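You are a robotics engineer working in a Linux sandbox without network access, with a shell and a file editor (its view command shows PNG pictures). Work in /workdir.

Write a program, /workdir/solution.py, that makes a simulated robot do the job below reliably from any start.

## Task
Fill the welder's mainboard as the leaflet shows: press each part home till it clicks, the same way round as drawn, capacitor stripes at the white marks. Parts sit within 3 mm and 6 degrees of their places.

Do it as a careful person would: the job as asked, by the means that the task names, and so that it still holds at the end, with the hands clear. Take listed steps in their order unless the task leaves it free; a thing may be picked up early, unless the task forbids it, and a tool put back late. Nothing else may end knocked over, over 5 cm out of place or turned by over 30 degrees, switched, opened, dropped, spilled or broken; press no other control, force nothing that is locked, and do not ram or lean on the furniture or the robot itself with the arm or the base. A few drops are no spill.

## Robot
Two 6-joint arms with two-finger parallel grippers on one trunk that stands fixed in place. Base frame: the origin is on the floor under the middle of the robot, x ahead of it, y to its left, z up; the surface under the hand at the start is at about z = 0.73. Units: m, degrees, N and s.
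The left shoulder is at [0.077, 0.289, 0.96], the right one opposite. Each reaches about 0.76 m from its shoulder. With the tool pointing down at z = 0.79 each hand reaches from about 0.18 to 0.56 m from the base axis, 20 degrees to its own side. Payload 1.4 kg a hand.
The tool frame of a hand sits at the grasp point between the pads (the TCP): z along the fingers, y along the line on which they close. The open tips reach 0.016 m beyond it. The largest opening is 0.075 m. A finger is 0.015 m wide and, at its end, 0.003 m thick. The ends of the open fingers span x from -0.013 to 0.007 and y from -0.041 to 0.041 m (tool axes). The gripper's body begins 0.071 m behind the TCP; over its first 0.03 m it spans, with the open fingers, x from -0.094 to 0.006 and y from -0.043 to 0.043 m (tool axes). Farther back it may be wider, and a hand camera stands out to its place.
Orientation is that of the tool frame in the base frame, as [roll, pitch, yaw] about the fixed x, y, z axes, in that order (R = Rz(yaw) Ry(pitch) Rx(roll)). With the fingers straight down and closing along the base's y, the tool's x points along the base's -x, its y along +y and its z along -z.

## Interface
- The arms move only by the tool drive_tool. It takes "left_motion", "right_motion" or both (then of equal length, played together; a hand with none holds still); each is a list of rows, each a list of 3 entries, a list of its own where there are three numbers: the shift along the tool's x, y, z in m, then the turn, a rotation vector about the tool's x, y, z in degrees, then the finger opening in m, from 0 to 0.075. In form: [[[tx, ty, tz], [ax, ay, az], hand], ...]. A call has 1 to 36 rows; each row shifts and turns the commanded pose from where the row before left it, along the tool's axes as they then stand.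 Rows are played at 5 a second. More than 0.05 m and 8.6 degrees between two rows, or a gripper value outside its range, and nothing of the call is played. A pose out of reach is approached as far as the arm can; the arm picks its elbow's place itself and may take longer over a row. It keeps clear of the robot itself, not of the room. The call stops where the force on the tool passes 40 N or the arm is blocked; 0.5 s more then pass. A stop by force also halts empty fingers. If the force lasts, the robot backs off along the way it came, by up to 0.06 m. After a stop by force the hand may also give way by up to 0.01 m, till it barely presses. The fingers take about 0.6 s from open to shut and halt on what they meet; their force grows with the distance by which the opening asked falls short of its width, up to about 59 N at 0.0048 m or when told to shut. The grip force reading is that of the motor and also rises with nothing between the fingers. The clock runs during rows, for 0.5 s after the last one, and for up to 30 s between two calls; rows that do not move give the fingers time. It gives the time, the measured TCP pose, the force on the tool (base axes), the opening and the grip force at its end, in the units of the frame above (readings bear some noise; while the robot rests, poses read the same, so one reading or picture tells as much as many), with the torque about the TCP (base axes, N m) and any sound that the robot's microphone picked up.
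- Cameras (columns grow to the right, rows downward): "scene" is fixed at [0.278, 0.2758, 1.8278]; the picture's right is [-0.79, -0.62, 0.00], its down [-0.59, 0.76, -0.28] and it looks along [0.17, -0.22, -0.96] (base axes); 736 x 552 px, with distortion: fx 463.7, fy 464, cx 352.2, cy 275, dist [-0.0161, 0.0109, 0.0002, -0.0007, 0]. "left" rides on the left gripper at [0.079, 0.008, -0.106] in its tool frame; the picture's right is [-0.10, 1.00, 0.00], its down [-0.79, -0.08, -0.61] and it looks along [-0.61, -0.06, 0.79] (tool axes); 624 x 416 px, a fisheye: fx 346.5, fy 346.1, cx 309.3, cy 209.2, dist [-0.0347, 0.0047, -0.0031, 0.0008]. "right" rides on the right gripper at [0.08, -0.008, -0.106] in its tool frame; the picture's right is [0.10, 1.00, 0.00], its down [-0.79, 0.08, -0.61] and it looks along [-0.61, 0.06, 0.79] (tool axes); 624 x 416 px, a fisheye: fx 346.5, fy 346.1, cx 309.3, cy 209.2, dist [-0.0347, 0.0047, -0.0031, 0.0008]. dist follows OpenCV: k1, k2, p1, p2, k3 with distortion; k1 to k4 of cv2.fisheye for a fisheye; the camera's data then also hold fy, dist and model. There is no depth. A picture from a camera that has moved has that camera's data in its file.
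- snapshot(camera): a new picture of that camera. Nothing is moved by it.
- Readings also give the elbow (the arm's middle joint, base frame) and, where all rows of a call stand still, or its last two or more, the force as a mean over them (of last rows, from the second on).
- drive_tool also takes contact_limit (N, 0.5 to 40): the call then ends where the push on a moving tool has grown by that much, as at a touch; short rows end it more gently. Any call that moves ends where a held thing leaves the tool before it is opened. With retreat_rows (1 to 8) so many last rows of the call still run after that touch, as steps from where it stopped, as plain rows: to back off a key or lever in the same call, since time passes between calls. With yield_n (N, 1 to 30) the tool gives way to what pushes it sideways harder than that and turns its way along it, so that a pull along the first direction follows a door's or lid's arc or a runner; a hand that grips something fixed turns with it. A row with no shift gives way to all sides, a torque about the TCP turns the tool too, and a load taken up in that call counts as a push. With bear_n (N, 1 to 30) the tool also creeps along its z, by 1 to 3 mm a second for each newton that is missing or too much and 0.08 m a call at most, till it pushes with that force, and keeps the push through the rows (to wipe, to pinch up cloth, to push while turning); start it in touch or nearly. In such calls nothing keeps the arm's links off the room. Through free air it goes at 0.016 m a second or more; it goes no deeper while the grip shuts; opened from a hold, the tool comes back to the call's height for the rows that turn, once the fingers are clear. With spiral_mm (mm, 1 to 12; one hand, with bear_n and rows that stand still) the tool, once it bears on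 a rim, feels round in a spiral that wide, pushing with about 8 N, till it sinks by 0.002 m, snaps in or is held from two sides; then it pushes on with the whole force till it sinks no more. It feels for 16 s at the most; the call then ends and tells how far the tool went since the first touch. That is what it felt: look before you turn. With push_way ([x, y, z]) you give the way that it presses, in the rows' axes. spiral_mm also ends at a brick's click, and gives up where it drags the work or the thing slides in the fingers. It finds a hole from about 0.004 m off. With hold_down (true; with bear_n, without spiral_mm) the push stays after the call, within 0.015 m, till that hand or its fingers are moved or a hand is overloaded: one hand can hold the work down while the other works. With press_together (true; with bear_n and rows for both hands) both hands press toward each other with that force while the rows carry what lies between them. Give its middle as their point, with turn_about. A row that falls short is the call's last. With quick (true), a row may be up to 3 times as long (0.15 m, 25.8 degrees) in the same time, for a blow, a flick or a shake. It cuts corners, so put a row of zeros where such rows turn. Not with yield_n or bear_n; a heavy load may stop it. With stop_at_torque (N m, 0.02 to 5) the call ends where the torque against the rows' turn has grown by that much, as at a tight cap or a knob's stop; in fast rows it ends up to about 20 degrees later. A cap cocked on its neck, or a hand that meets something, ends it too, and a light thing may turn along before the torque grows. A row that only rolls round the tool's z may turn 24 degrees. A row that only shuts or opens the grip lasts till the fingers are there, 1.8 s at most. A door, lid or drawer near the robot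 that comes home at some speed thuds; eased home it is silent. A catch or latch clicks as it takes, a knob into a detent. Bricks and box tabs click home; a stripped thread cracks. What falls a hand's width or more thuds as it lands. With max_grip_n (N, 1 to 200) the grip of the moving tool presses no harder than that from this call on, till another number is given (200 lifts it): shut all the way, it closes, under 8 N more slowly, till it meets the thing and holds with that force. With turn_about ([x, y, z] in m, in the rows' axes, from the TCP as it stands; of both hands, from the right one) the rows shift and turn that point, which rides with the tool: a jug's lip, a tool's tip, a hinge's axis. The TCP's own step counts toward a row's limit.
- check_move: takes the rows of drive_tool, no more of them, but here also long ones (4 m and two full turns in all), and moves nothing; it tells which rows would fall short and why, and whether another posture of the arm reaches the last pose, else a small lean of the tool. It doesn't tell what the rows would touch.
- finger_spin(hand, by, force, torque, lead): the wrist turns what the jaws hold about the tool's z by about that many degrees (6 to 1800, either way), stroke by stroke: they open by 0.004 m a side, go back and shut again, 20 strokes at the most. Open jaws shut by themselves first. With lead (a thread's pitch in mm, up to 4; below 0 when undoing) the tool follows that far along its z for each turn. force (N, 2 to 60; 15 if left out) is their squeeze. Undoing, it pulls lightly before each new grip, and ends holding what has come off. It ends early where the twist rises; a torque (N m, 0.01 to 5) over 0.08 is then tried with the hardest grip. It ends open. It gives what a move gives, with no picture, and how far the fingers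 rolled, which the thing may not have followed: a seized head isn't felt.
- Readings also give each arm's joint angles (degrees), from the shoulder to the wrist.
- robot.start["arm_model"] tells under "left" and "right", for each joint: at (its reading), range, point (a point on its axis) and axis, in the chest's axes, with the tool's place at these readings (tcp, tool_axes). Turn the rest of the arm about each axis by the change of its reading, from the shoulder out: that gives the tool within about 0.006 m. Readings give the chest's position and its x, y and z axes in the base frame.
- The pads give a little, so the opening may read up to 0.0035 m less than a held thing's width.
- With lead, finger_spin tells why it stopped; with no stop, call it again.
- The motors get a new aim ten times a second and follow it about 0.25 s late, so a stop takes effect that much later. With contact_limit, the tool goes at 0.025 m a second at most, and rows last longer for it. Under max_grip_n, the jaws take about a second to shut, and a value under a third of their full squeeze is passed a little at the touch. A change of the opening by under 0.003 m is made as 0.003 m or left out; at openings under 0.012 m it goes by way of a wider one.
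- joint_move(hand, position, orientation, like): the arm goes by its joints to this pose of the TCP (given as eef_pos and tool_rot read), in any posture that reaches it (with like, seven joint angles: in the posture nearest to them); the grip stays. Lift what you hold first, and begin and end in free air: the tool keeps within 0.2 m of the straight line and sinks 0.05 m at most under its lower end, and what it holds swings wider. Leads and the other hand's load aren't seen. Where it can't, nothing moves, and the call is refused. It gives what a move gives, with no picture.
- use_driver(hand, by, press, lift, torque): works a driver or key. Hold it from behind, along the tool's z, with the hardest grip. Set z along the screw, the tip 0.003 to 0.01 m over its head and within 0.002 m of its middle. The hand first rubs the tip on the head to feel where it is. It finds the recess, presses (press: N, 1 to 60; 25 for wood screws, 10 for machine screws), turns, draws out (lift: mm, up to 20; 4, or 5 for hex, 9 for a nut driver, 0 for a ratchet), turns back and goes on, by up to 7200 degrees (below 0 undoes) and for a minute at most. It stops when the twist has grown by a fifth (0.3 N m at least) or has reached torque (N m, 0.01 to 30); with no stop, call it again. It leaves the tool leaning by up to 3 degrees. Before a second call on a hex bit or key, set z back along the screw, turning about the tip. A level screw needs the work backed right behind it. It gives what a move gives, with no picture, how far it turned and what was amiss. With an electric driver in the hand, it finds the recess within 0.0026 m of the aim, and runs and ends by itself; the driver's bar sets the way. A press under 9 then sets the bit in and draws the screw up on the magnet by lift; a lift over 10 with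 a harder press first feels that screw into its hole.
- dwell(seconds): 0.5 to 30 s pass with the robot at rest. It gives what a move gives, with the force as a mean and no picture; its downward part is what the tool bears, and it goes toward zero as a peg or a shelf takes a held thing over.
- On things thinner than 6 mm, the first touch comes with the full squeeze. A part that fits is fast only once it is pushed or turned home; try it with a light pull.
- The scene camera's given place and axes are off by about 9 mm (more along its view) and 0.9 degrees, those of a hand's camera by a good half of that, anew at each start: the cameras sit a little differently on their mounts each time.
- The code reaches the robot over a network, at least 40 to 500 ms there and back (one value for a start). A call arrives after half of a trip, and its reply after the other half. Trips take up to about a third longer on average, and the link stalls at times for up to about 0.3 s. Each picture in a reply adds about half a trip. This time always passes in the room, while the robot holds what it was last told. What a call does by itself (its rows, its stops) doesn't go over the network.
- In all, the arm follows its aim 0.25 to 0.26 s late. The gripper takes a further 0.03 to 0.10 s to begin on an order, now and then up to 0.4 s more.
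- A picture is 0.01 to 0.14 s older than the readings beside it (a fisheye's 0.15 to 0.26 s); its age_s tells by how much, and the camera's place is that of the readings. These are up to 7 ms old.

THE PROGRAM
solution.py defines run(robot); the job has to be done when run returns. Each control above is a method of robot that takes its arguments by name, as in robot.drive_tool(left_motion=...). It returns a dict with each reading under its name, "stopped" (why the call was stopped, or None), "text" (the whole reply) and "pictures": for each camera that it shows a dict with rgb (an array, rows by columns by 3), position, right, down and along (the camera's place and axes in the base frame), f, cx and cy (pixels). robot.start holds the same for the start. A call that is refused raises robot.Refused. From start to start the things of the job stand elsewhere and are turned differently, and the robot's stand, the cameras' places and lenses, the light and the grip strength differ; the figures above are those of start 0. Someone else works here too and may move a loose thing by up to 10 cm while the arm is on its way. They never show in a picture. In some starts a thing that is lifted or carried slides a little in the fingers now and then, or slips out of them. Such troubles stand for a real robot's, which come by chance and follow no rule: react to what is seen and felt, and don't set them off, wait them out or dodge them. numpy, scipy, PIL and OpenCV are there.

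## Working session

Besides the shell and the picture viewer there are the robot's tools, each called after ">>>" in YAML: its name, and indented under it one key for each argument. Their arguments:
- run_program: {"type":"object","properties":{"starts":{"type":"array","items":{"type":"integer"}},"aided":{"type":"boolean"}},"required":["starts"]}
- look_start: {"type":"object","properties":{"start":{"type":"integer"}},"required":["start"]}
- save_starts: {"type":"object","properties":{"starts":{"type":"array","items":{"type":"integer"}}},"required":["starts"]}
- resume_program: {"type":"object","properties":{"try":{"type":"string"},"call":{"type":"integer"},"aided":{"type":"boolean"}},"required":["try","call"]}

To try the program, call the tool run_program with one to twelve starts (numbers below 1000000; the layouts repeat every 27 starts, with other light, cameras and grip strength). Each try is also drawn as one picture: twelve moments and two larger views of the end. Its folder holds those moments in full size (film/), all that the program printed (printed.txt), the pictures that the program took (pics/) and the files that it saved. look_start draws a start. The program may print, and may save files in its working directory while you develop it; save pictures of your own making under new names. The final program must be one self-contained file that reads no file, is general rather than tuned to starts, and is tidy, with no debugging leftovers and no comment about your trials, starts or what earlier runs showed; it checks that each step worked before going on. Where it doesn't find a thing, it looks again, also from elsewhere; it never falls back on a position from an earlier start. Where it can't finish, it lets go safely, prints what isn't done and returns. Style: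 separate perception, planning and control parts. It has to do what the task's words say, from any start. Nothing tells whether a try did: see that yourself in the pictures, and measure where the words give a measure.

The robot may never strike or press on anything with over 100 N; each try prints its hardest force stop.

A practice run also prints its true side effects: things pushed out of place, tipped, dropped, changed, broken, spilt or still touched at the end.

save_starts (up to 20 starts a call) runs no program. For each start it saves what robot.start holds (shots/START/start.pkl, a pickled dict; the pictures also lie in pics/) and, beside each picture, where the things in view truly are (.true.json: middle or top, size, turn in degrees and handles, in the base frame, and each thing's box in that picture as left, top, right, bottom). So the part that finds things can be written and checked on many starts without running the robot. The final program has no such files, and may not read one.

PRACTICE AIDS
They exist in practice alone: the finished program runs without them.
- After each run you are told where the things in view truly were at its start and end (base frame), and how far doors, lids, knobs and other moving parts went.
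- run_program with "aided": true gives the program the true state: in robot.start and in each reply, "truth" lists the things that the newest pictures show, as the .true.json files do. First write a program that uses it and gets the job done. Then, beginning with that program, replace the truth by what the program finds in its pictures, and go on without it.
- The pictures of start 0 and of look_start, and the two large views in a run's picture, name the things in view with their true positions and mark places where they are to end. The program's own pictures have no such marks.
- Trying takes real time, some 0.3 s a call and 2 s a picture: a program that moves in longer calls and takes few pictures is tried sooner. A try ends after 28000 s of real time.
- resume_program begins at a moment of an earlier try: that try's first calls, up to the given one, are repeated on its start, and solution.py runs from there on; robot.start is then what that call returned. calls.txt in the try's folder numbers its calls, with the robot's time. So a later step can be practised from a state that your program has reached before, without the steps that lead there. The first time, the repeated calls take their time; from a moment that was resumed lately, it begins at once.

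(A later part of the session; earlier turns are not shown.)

```bash
cd /workdir; ls dev dev/src runs; wc -l dev/src/*.py
```

```text
dev:
ba.pkl
ba.py
base_explore.py
boardP.pkl
boardviews.py
cam.py
data.py
dv.py
errfit.py
exp1.py
exp2.py
exp3.py
exp4.py
exp5.py
exp6.py
fake.py
ff2.py
ff3.py
ff3.txt
final.sh
fingerFR.pkl
fingerP.pkl
fingerP2.pkl
fitboard.py
fitboard.txt
fitfinger.py
fitparts.py
fr.py
handm.py
he006.pkl
keys.py
kin.py
lay0.pkl
lay1.pkl
lay2.pkl
lay3.pkl
lay4.pkl
lay5.pkl
leaf.py
lib.py
log.py
logs.py
mk.sh
models.py
ortho.png
ortho.py
ov.py
pairs.pkl
partP.pkl
partV.pkl
partm.py
partviews.py
partzoom.py
pfit.py
pl1.py
pl2.py
pl3.py
pm.py
pp
pv.pkl
pv.py
sfm.py
src
sv.pkl
sv1.py
sv2.py
sv3.py
sv4.py
sv5.py
sv6.py
t1.py
t2.py
t3.py
t4.py
t5.py
t6.py
t7.py
t8.py
tr.py
tr2.py

dev/src:
a_geometry.py
b0_solids.py
b1_shapes.py
c0_render.py
c1_view.py
d_kinematics.py
e_planning.py
f_control.py
g_job.py

runs:
002_start1
003_start0
004_start0
005_start0
006_start0
006_start1
006_start4
007_start0
007_start2
007_start5
008_start0
008_start1
008_start2
009_start0
009_start1
009_start2
009_start3
009_start4
009_start5
010_start0
010_start1
010_start3
010_start4
011_start0
011_start1
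011_start3
011_start4
012_start0
013_start0
013_start1
013_start2
013_start3
  105 dev/src/a_geometry.py
   93 dev/src/b0_solids.py
  218 dev/src/b1_shapes.py
  260 dev/src/c0_render.py
  326 dev/src/c1_view.py
  127 dev/src/d_kinematics.py
  228 dev/src/e_planning.py
  218 dev/src/f_control.py
  367 dev/src/g_job.py
 1942 total
```

```bash
cd /workdir/dev; cat src/f_control.py src/g_job.py
```

```text
# ----------------------------------------------------------------- Control

STIFFNESS = np.array([80.0, 80, 80, 10, 10, 10])
# How far a command must lead its link to drag it backward and forward.
FRICTION = np.radians([[-0.58, -2.25, -0.9, -1.3, -1.22, -0.94], [0.56, 1.75, 0.8, 1.15, 1.17, 0.94]])
# Play between motor and link, and the lead at which it is taken up.
PLAY = np.radians([[0.19, 0.08, 0, 0, 0.12, 0.09], [0.15, 1.6, 1, 1, 1, 0.85]])
# How far a joint strays from where a short move should leave it.
SCATTER = np.radians([0.1, 0.08, 0.2, 0.08, 0.07, 0.1])
SMALLEST_MOVE = np.radians([0.04, 0.04, 0.08, 0.06, 0.06, 0.1])


class Arm:
    """One arm, moved joint by joint with its friction made up for."""

    def __init__(self, robot, hand, calibration):
        self.robot, self.hand, self.calibration = robot, hand, calibration
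        self.chain = calibration.chains[hand]
        self.friction = FRICTION.copy()
        self.jaw = WIDEST
        self.correction = np.eye(4)
        self.command = self.chain.read(robot.start, hand)
        self.aim = self.chain.forward(self.command)
        self.in_step = self.latched = False
        self.take(robot.start)

    def take(self, reply):
        self.reply = reply  #dev
        self.joints = self.chain.read(reply, self.hand)
        self.links = self.joints - PLAY[0] * np.clip((self.command - self.joints) / PLAY[1], -1, 1)
        self.opening = reply[self.hand + "_opening"]
        for sound in re.findall(r"\b(snap|click|pop)", reply.get("text", "").partition("heard:")[2]):
            self.latched = sound != "pop"

    def tool(self, links=None):
        return self.correction @ self.calibration.tool(self.hand, self.links if links is None else links)[0]

    def jacobian(self, links, point):
        """How a point that rides with the tool moves and turns, in the base axes."""
        frame, jacobian = self.calibration.tool(self.hand, links)
        return adjoint(pose(-frame[:3, :3] @ point)) @ jacobian

    def reach(self, goal, links=None):
        return self.calibration.reach(self.hand, inverse(self.correction) @ goal,
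                                      self.links if links is None else links)

    def jump(self, joints):
        """Let the arm find its own way to these joints; the command is then known exactly."""
        frame = self.chain.forward(joints)
        position = frame[:3, 3].round(4)
        angles = Rotation.from_matrix(frame[:3, :3]).as_euler("xyz", degrees=True).round(1)
        like = np.insert(np.degrees(joints), 2, 0)
        try:
            self.robot.joint_move(hand=self.hand, position=position.tolist(), orientation=angles.tolist(),
                                  like=like.round(1).tolist())
        except self.robot.Refused:
            return
        self.aim = pose(position, Rotation.from_euler("xyz", angles, degrees=True).as_matrix())
        self.command, self.in_step = joints, True
        self.take(self.robot.dwell(seconds=0.6))

    def regain_step(self):
        """In free air: after a stop, make the robot's command the one that is assumed here."""
        if not self.in_step:
            self.jump(self.links + self.friction.mean(axis=0))

    def rows_to(self, command):
        """Rows that take the commanded pose to these joints, rounded as the robot rounds them."""
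        goal, rows = self.chain.forward(command), []
        step = step_between(self.aim, goal)
        count = int(max(np.linalg.norm(step[:3]) / 0.047, np.linalg.norm(step[3:]) / (8 * DEG))) + 1
        for left in range(count, 0, -1):
            step = step_between(self.aim, goal) / left
            shift, angles = step[:3].round(4), np.degrees(step[3:]).round(2)
            self.aim = self.aim @ pose(shift, turn(np.radians(angles)))
            rows.append([shift.tolist(), angles.tolist(), round(float(self.jaw), 4)])
        self.command = command
        return rows

    def play(self, commands):
        """Send joint commands, five a second; False if the robot cut them short."""
        low, high = self.chain.limits
        commands = np.clip(commands, np.where(np.arange(6) == ELBOW, 0.5 * ELBOW_MIN, low), high)
        rows = [entry for command in commands for entry in self.rows_to(command)]
        for first in range(0, len(rows), 36):
            reply = self.robot.drive_tool(**{self.hand + "_motion": rows[first:first + 36]})
            self.take(reply)
            if reply["stopped"] or "out of reach" in reply["text"]:
                say("!!", reply["stopped"], re.findall("out of reach.*", reply["text"]))  #dev
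                self.aim, self.command, self.in_step = read_pose(reply, self.hand), self.joints, False
                if not reply["stopped"]:
                    self.regain_step()
                return False
        return True

    def lead(self, sides):
        return np.where(sides > 0, self.friction[1], self.friction[0])

    def slack(self, share=0.6):
        """A command under which no joint slips."""
        middle = self.friction.mean(axis=0)
        return self.links + middle + share * (np.clip(self.command - self.links, *self.friction) - middle)

    def follow(self, path, learn=True):
        """Take the links along a path of joint angles."""
        commands, resting = [], self.slack()
        held, sides, run = self.links, np.zeros(6), np.zeros(6)
        for links in path:
            move = links - held
            moving = (np.abs(move) > SMALLEST_MOVE) | (move * sides > 0)
            turning = moving & (move * sides <= 0)
            sides = np.where(moving, np.sign(move), sides)
            if turning.any() and not commands:
                commands.append(np.where(turning, held + 0.85 * self.lead(sides), resting))
            run = np.where(turning, 0, run) + moving * np.abs(move)
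            held = np.where(moving, links, held)
            commands.append(np.where(sides == 0, resting, held + self.lead(sides)))
        done = self.play(commands + commands[-1:])
        if done and learn:
            miss = np.clip(held - self.links, -0.6 * DEG, 0.6 * DEG) * (run > 0.5 * DEG)
            self.friction += 0.4 * miss * [sides < 0, sides > 0]
            self.friction = np.clip(self.friction, FRICTION - 0.9 * DEG, FRICTION + 0.9 * DEG)
        return done

    def glide(self, *legs):
        """Move the tool in straight lines; a leg is a goal pose and a step length."""
        path, links, start = [], self.links, self.tool()
        for goal, pace in legs:
            step = step_between(start, goal)
            count = int(max(np.linalg.norm(step[:3]), 0.3 * np.linalg.norm(step[3:])) / pace) + 2
            for share in np.arange(1, count + 1) / count:
                links = self.reach(blend(start, goal, 0.4 * share + 0.3 * (1 - np.cos(np.pi * share))), links)[0]
                path.append(links)
            start = goal
        return self.follow(path)

    def landing(self, links, grip, goal):
        """How a held part would miss its goal if the shoulder lowered it, and how the joints change that."""
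        jacobian = self.jacobian(links, grip[:3, 3])
        onto_level = np.eye(6)
        onto_level[:2, 2] = -jacobian[:2, SHOULDER] / jacobian[2, SHOULDER]
        return onto_level @ pose_error(self.tool(links) @ grip, goal), onto_level @ jacobian

    def nudge(self, grip, goal, height, leeway):
        """Bring a held part closer to this height over its goal with the fewest joints; False if it is there."""
        error, jacobian = self.landing(self.links, grip, goal)
        error[2] += height
        return self.correct(error, jacobian, leeway)

    def steer(self, goal, leeway):
        return self.correct(pose_error(self.tool(), goal), self.jacobian(self.links, np.zeros(3)), leeway)

    def correct(self, error, jacobian, leeway):
        error, jacobian = error / leeway, jacobian / leeway[:, None]
        if np.abs(error).max() < 1:
            return False
        options = []
        for count in range(1, 7):
            for chosen in map(list, itertools.combinations(range(6), count)):
                move = np.zeros(6)
                move[chosen] = np.linalg.lstsq(jacobian[:, chosen], error, rcond=None)[0]
                risk = ((jacobian[:, chosen] * SCATTER[chosen]) ** 2).sum()
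                options.append((((jacobian @ move - error) ** 2).sum() + risk, move))
        move = min(options, key=lambda option: option[0])[1]
        self.follow([self.links + move * share for share in (0.5, 1)])
        return True

    def lower(self, point, depth):
        """Lower a point that rides with the tool, by the shoulder alone."""
        move = np.eye(6)[SHOULDER] * -depth / self.jacobian(self.links, point)[2, SHOULDER]
        self.follow([self.links + move * share for share in np.linspace(0, 1, 6)[1:]], learn=False)

    def pushing(self, point, force, way, step=np.zeros(6)):
        """The command that presses with a point on the tool, ready to give this way, as if one step further on."""
        jacobian = self.jacobian(self.links, point)
        giving = np.linalg.solve(jacobian, np.r_[way / np.linalg.norm(way) * MM, 0, 0, 0]) / (0.05 * DEG)
        move = np.linalg.solve(jacobian, step)
        middle, band = self.friction.mean(axis=0), np.ptp(self.friction, axis=0) / 2
        ready = band * np.clip(giving + move / (0.3 * DEG), -1, 1)
        return self.links + move + middle + ready + jacobian[:3].T @ force / STIFFNESS

    def ramp(self, command, rows):
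        return self.play(list(np.linspace(self.command, command, rows + 1)[1:]) + [command])

    def relax(self):
        """Take all push off the tool without moving it."""
        return self.ramp(self.links + self.friction.mean(axis=0), 3)

    def set_jaw(self, opening):
        self.jaw = min(opening, WIDEST)
        return self.play([self.slack(0.85)] * 2)


class Eye:
    """A hand's camera."""

    def __init__(self, robot, arm):
        self.robot, self.arm, self.gripper = robot, arm, Gripper(arm.hand)
        data = robot.start["pictures"][arm.hand]
        self.lens = Lens(data)
        camera = pose(data["position"], np.array([data["right"], data["down"], data["along"]]).T)
        self.mount = inverse(pose(camera[:3, 3], turn(turn_vector(camera[:3, :3])))) @ read_pose(robot.start, arm.hand)
        self.mount_prior = carried(spread((2.8, 2.8, 5.5), 0.4), self.mount)
        self.settle_mount(self.view(data))

    def view(self, data):
        return View(self.lens, data["rgb"], self.arm.tool(), self.mount, self.gripper.pieces(self.arm.opening))

    def look(self):
        return self.view(self.robot.snapshot(camera=self.arm.hand)["pictures"][self.arm.hand])

    def settle_mount(self, view):
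        fit = view.find_mount(self.mount, self.mount_prior)
        if fit.likeness > 0.55:
            self.mount, self.mount_prior = fit.frame, self.mount_prior + 0.1 * fit.information
        return fit


# --------------------------------------------------------------------- Job

TRAVEL, APPROACH, CREEP = 35 * MM, 12 * MM, 4 * MM
# Tool poses on the left side, as x, y, z, yaw and tilt.
PARKED = (0.32, 0.46, 0.96, 0, 0)
BOARD_VIEWS = ((0.36, 0.2, 0.96, -22, 14), (0.5, 0.1, 0.92, 0, 15))
TABLE_VIEWS = ((0.5, 0.3, 0.94, 0, 8), (0.49, 0.47, 0.94, 0, 8), (0.33, 0.46, 0.95, 0, 0), (0.34, 0.27, 0.95, 0, 0))
OTHER_VIEWS = ((0.33, 0.08, 0.95, 0, 0), (0.46, 0.05, 0.94, 0, 5), (0.43, 0.2, 0.95, -25, 8), (0.42, 0.38, 0.96, 25, 5))
AIM_LEEWAY = np.array([1.2 * MM, 1.2 * MM, 2.5 * MM, 1.3 * DEG, 1.3 * DEG, 0.6 * DEG])
GRASP_LEEWAY = np.array([1.8 * MM, 1.8 * MM, 1.3 * MM, 2 * DEG, 2 * DEG, 2 * DEG])
# Newtons down and toward the corner, as a part is pressed home.
PRESSES = ((7, 2.5), (13, 1), (19, 0), (25, 0), (31, 0))
ROUNDS = 8


def station(hand, view):
    x, y, z, yaw, tilt = view
    return tool_pose((x, SIDES[hand] * y, z), SIDES[hand] * yaw * DEG, tilt * DEG)


def at_height(frame, height):
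    return shifted(frame, UP * (height - frame[2, 3]))


def pinched(kind, grip):
    """The nearest pose in the tool's frame in which a part lies squarely between the pads."""
    axis = 2 if kind is CAPACITOR else 0
    along = grip[:3, axis]
    wanted = along * [1, 0, 1] if kind is CAPACITOR else along * [0, 1, 0]
    rotation = turn(np.cross(along, wanted / np.linalg.norm(wanted))) @ grip[:3, :3]
    return pose(apply(grip, kind.pinch) * [1, 0, 1] - rotation @ kind.pinch, rotation)


def grip_prior(kind, grip, slide, pitch):
    """How a held part may differ from this pose: it can slide between the pads, and pitch about them."""
    covariance = np.linalg.inv(spread((slide, 0.7, slide), (1, pitch, 1)))
    if kind is CAPACITOR:
        covariance[3:, 3:] += np.outer(grip[:3, 2], grip[:3, 2]) * (5 * DEG) ** 2
    return carried(np.linalg.inv(covariance), inverse(pose(apply(grip, kind.pinch))) @ grip)


class Dropped(Exception):
    """The part has left the fingers."""


class Worker:
    """One arm with its camera, and the part that it holds."""

    def __init__(self, robot, hand, calibration, scene):
        self.hand, self.calibration, self.scene = hand, calibration, scene
        self.arm = Arm(robot, hand, calibration)
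        self.eye = Eye(robot, self.arm)
        self.kind = self.grip = self.taken = None

    def carry_level(self):
        return self.scene.table() + BOARD_HEIGHT + CARRY_HEIGHT

    def rise(self):
        """Straight up, till the fingers and what they hold are above everything."""
        arm = self.arm
        for _ in range(2):
            tool = arm.tool()
            lowest = tool[2, 3] - 16 * MM if self.kind is None else apply(tool @ self.grip, self.kind.shape.outline)[:, 2].min()
            if lowest < self.carry_level() - 10 * MM:
                arm.glide((shifted(tool, UP * (self.carry_level() - lowest)), APPROACH))
        arm.correction = np.eye(4)
        arm.regain_step()

    def park(self):
        self.rise()
        self.arm.glide((station(self.hand, PARKED), TRAVEL))

    def survey(self, spots, poses=None):
        """Look from these stations, to place the board and the parts."""
        arm, eye, scene = self.arm, self.eye, self.scene
        self.rise()
        arm.jaw = 0
        for spot in spots:
            arm.glide((station(self.hand, spot), TRAVEL))
            view = eye.look()
            if spot == BOARD_VIEWS[0]:
                eye.settle_mount(view)
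                view.hold(arm.tool(), eye.mount)
            if scene.board is None:
                scene.board = view.guess_board()
            if scene.board is not None:
                self.sight_board(view, view.fit_board(scene, rough=True))
                if spot not in BOARD_VIEWS:
                    self.scan(view)

    def scan(self, view):
        """Bring the loose parts in a view up to date; gives those that are confirmed, and the new ones."""
        search, scene = Search(view, self.scene), self.scene
        confirmed = search.update()
        return confirmed, search.discover(standing_poses(KINDS, scene.table()), search.on_mat)

    def sight_board(self, view, fit):
        """Learn the arm's errors from the board's fit in a view."""
        seen = inverse(view.mount) @ fit.frame
        if fit.likeness > 0.6 and self.calibration.sight(self.hand, self.arm.links, seen, fit.information):
            self.scene.move_board(self.calibration.board)
            view.hold(self.arm.tool(), view.mount)

    def approach(self, plan):
        """Go over a part and look; False if things have changed since the plan was made."""
        arm, scene, item = self.arm, self.scene, plan.item
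        self.rise()
        arm.jaw = WIDEST
        pick = item.frame @ plan.grasp.tool
        arm.glide((at_height(pick, self.carry_level() + 16 * MM), TRAVEL),
                  (at_height(pick, item.frame[2, 3] + 85 * MM), APPROACH))
        view = self.eye.look()
        self.sight_board(view, view.fit_board(scene))
        before = item.frame
        confirmed, new = self.scan(view)
        say("look", item in confirmed, [(i.kind.name, i.frame[:3, 3].round(3)) for i in new], mmdeg(pose_error(before, item.frame)), round(float(item.likeness), 2))  #dev
        return (item in confirmed and np.linalg.norm(item.frame[:3, 3] - before[:3, 3]) < 12 * MM
                and all(np.linalg.norm(other.centre() - item.centre()) > 0.12 for other in new))

    def close_in(self, plan, height):
        """Bring the open fingers to this height over their grasp, by sight; False if they don't get there."""
        arm, item, grasp = self.arm, plan.item, plan.grasp
        item.frame = upright(item.frame[:3, 3], yaw_of(item.frame))
        arm.glide((shifted(item.frame @ grasp.tool, UP * (height + 3 * MM)), 8 * MM))
        view = self.eye.look()
        fit = view.fit_item(item, view.scenery(self.scene, item), spread(2, (0.7, 0.7, 2)), reach=8)
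        note("down", kind=KINDS.index(item.kind), frame=fit.frame, height=height)  #dev
        say("down", mmdeg(pose_error(arm.tool(), shifted(item.frame @ grasp.tool, UP * (height + 3 * MM)))), mmdeg(pose_error(item.frame, fit.frame)), round(float(fit.likeness), 2))  #dev
        if fit.likeness < 0.4:
            return False
        item.frame = upright(fit.frame[:3, 3], yaw_of(fit.frame))
        goal = shifted(item.frame @ grasp.tool, UP * height)
        if arm.tool()[2, 3] - goal[2, 3] > 11 * MM:
            return False
        for _ in range(4):
            if not arm.steer(goal, GRASP_LEEWAY * [1, 1, 4 if height else 1, 1, 1, 1]):
                break
        return np.linalg.norm(pose_error(arm.tool(), goal)[:3]) < 5 * MM

    def pick(self, plan):
        arm, item, grasp = self.arm, plan.item, plan.grasp
        if not self.approach(plan):
            return False
        opening = grasp.width + 2 * plan.pick.gap
        arm.jaw = min(opening, WIDEST)
        above = item.kind.size[2] + 22 * MM - grasp.tool[2, 3]
        if not (self.close_in(plan, above) and self.close_in(plan, 0)):
            return False
        grip = inverse(arm.tool()) @ item.frame
        arm.set_jaw(0)
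        say("shut", round(arm.opening / MM, 1), mmdeg(pose_error(arm.tool(), item.frame @ grasp.tool)))  #dev
        if not (grasp.width - 5 * MM if plan.place else 2 * MM) < arm.opening < grasp.width + 3 * MM:
            arm.set_jaw(opening)
            return False
        self.scene.loose.remove(item)
        self.kind, arm.latched = item.kind, False
        self.grip = self.taken = pinched(item.kind, grip) if plan.place else grip
        if plan.place:  #dev
            self.find_held(self.eye.look())  #dev
        return True

    def check_hold(self):
        if self.arm.opening < 2 * MM:
            raise Dropped

    def move_part(self, *legs):
        """Move the held part; a leg is a goal pose and a step length."""
        done = self.arm.glide(*[(goal @ inverse(self.grip), pace) for goal, pace in legs])
        self.check_hold()
        return done

    def part(self):
        return self.arm.tool() @ self.grip

    def carry(self, goal):
        self.rise()
        self.check_hold()
        self.move_part((at_height(goal, self.carry_level()), TRAVEL))

    def let_go(self, opening):
        self.arm.set_jaw(opening)
        self.kind = self.grip = self.taken = None
        self.rise()

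    def set_down(self, plan):
        """Stand the held part on the table."""
        arm = self.arm
        self.carry(plan.spot)
        self.move_part((shifted(plan.spot, UP * 8 * MM), APPROACH))
        for _ in range(2):
            arm.steer(shifted(plan.spot, UP * 8 * MM) @ inverse(self.grip), 1.5 * GRASP_LEEWAY)
        self.move_part((shifted(plan.spot, -2 * MM * UP), CREEP))
        arm.ramp(arm.pushing(self.grip[:3, 3], -4 * UP, -UP), 4)
        arm.relax()
        part = self.part()
        self.scene.loose.append(Item(self.kind, upright((*part[:2, 3], self.scene.table()), yaw_of(part))))
        self.let_go(plan.grasp.width + 2 * plan.drop.gap)

    def observe(self, learn=False):
        """Find the held part and the board in a new picture; the arm's pose is corrected to match."""
        arm, scene = self.arm, self.scene
        self.check_hold()
        view = self.eye.look()
        board = view.fit_board(scene, extra=[Body([(self.kind.shape, HERE)], view.mount @ self.grip)])
        if board.likeness > 0.5:
            arm.correction = np.eye(4)
            if learn:
                self.sight_board(view, board)
            arm.correction = scene.board @ inverse(board.frame) @ view.mount @ inverse(arm.tool())
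        view.hold(arm.tool(), view.mount)
        self.find_held(view)
        note("observe", kind=KINDS.index(self.kind), part=view.mount @ self.grip, board=board.frame, filled=[LEAFLET.index(p) for p in scene.filled], grip=self.taken, sboard=scene.board)  #dev
        self.like = f"b{board.likeness:.2f} " + self.like  #dev

    def find_held(self, view):
        """Where the part sits between the fingers."""
        kind, fits = self.kind, []
        others = view.scenery(self.scene)
        for slide, pitch in ((3, 0.6), (6, 10)):
            bodies = [Body([(kind.shape, HERE)], view.mount @ self.taken)] + others
            fits.append(view.fit(bodies, 0, grip_prior(kind, self.taken, slide, pitch), (5, 4, 2.5, 1.5, 1, 1)))
        firm, free = fits
        slipped = free.likeness > firm.likeness + 0.06
        note("held", kind=KINDS.index(kind), taken=self.taken, firm=firm.frame, free=free.frame, likes=(firm.likeness, free.likeness))  #dev
        self.like = f"p{firm.likeness:.2f}/{free.likeness:.2f} {step_between(self.taken, inverse(view.mount) @ free.frame)[3] / DEG:.1f}" + " SLIP" * int(slipped)  #dev
        self.grip = inverse(view.mount) @ (free if slipped else firm).frame
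        if slipped or np.linalg.norm(apply(self.grip, kind.pinch) - apply(self.taken, kind.pinch)) > 3 * MM:
            self.taken = pinched(kind, self.grip)

    def seat_error(self, place, point=np.zeros(3)):
        """How far a point of the held part is from where it belongs, in the board's axes."""
        return apply(inverse(self.scene.board @ place.seat) @ self.part(), point) - point

    def report(self, tag, place, entry):  #dev
        say(tag.ljust(6), (self.seat_error(place, entry.corner) / MM).round(1), (step_between(self.scene.board @ place.seat, self.part())[3:] / DEG).round(1), self.like, "SNAP" * self.arm.latched)  #dev
        self.like = ""  #dev

    def enter(self, place, entry):
        """Set the part's low corner into the socket and sweep it into the socket's corner; False if it misses."""
        arm, seat = self.arm, self.scene.board @ place.seat
        goal, sweep = seat @ entry.frame, seat[:3, :3] @ entry.sweep
        for height, pace in ((18 * MM, APPROACH), (6 * MM, CREEP)):
            self.move_part((shifted(goal, UP * height + [2 * MM, 0, 0]), pace))
            self.observe()
            self.report("hover", place, entry)  #dev
        for _ in range(5):
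            if not arm.nudge(self.grip, goal, 5 * MM, AIM_LEEWAY):
                break
        self.report("aim", place, entry)  #dev
        corner = apply(self.grip, entry.corner)
        arm.lower(corner, self.part()[2, 3] - goal[2, 3] + 2 * MM)
        arm.ramp(arm.pushing(corner, -2.5 * UP, -UP), 3)
        self.observe()  #dev
        self.report("touch", place, entry)  #dev
        if sweep.any():
            slide = np.r_[seat[:3, :3] @ entry.short, 0, 0, 0]
            for force, step in ((1.5, slide), (3.5, 0 * slide)):
                arm.ramp(arm.pushing(corner, -3 * UP + force * sweep, sweep - 0.5 * UP, step), 6)
                self.observe()
                self.report("sweep", place, entry)  #dev
                if (self.seat_error(place, entry.corner) * entry.sweep).max() > 4.5 * MM:
                    return False
        return True

    def press(self, place, entry):
        """Right the part and press it home, harder and harder till it clicks."""
        arm, seat = self.arm, self.scene.board @ place.seat
        for force, aside in PRESSES:
            righting = pose_error(self.part(), seat) * [0, 0, 0, 1, 1, 1]
            push = -force * UP + aside * seat[:3, :3] @ entry.sweep
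            if arm.latched or not arm.ramp(arm.pushing(self.grip[:3, 3], push, -UP, righting), 6 if force < 20 else 2):
                break
            self.report(f"F{force}", place, entry)  #dev
            if np.abs(self.seat_error(place)[:2]).max() > (5 + 0.4 * force) * MM:
                break
        arm.relax()
        self.observe()
        self.report("end", place, entry)  #dev
        return arm.latched

    def insert(self, plan):
        """Bring the held part home and let go of it; False if it is still in the hand."""
        arm, place = self.arm, plan.place
        self.carry(self.scene.board @ place.seat)
        self.observe(learn=True)
        for attempt in range(len(ENTRIES)):
            entry = Entry(place.kind, plan.side, attempt)
            if (self.enter(place, entry) or arm.latched) and self.press(place, entry):
                say("RESULT", place.label, attempt)  #dev
                self.scene.filled.append(place)
                self.let_go(plan.grasp.width + 2 * plan.drop.gap)
                if arm.latched:
                    return True
                self.scene.filled.remove(place)
                raise Dropped
            arm.relax()
            self.rise()
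            self.observe()
        return False


class Job:
    def __init__(self, robot):
        self.calibration = Calibration({hand: Chain(robot.start, hand) for hand in SIDES})
        self.scene = Scene()
        self.planner = Planner(self.calibration, self.scene)
        self.workers = {hand: Worker(robot, hand, self.calibration, self.scene) for hand in SIDES}
        self.active = None

    def use(self, hand):
        """Only one arm at a time is over the table."""
        if self.active not in (None, hand):
            self.workers[self.active].park()
        self.active = hand
        return self.workers.get(hand)

    def begin(self):
        for hand, worker in self.workers.items():
            worker.arm.jump(worker.arm.reach(station(hand, PARKED))[0])
        for hand in reversed(SIDES):
            self.use(hand).survey(BOARD_VIEWS + TABLE_VIEWS)
        say("missing", {kind.name: self.scene.missing(kind) for kind in KINDS if self.scene.missing(kind)})  #dev

    def search(self, kind):
        """Look round till all parts of this kind are found."""
        for hand in sorted(SIDES, key=lambda hand: hand != self.active):
            for spot in TABLE_VIEWS + OTHER_VIEWS:
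                self.use(hand).survey([spot])
                if self.scene.missing(kind) <= 0:
                    return

    def fill(self, place):
        """Bring a part into this place; False if that fails in every round."""
        for _ in range(ROUNDS):
            if self.scene.missing(place.kind) > 0:
                say("search")  #dev
                self.search(place.kind)
            plan = self.planner.plan(place)
            if plan is None:
                say("RESULT", place.label, "no plan")  #dev
                return False
            say("PLAN", place.label, plan.hand, "tilt", round(plan.grasp.tilt / DEG), "cost", round(plan.cost, 1), plan.item.frame[:3, 3].round(3), "DETOUR" * (plan.place is None))  #dev
            worker = self.use(plan.hand)
            try:
                if not worker.pick(plan):
                    continue
                if plan.place is None:
                    worker.set_down(plan)
                elif worker.insert(plan):
                    return True
                else:
                    say("RESULT", place.label, "put back")  #dev
                    worker.set_down(self.planner.put_back(plan))
            except Dropped:
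                say("RESULT", place.label, "DROPPED")  #dev
                worker.let_go(WIDEST / 2)
        return False


def run(robot):
    job = Job(robot)
    job.begin()
    undone = [place.label for place in LEAFLET if not job.fill(place)]
    job.use(None)
    print("Not seated: " + ", ".join(undone) if undone else "All parts are seated.")
```

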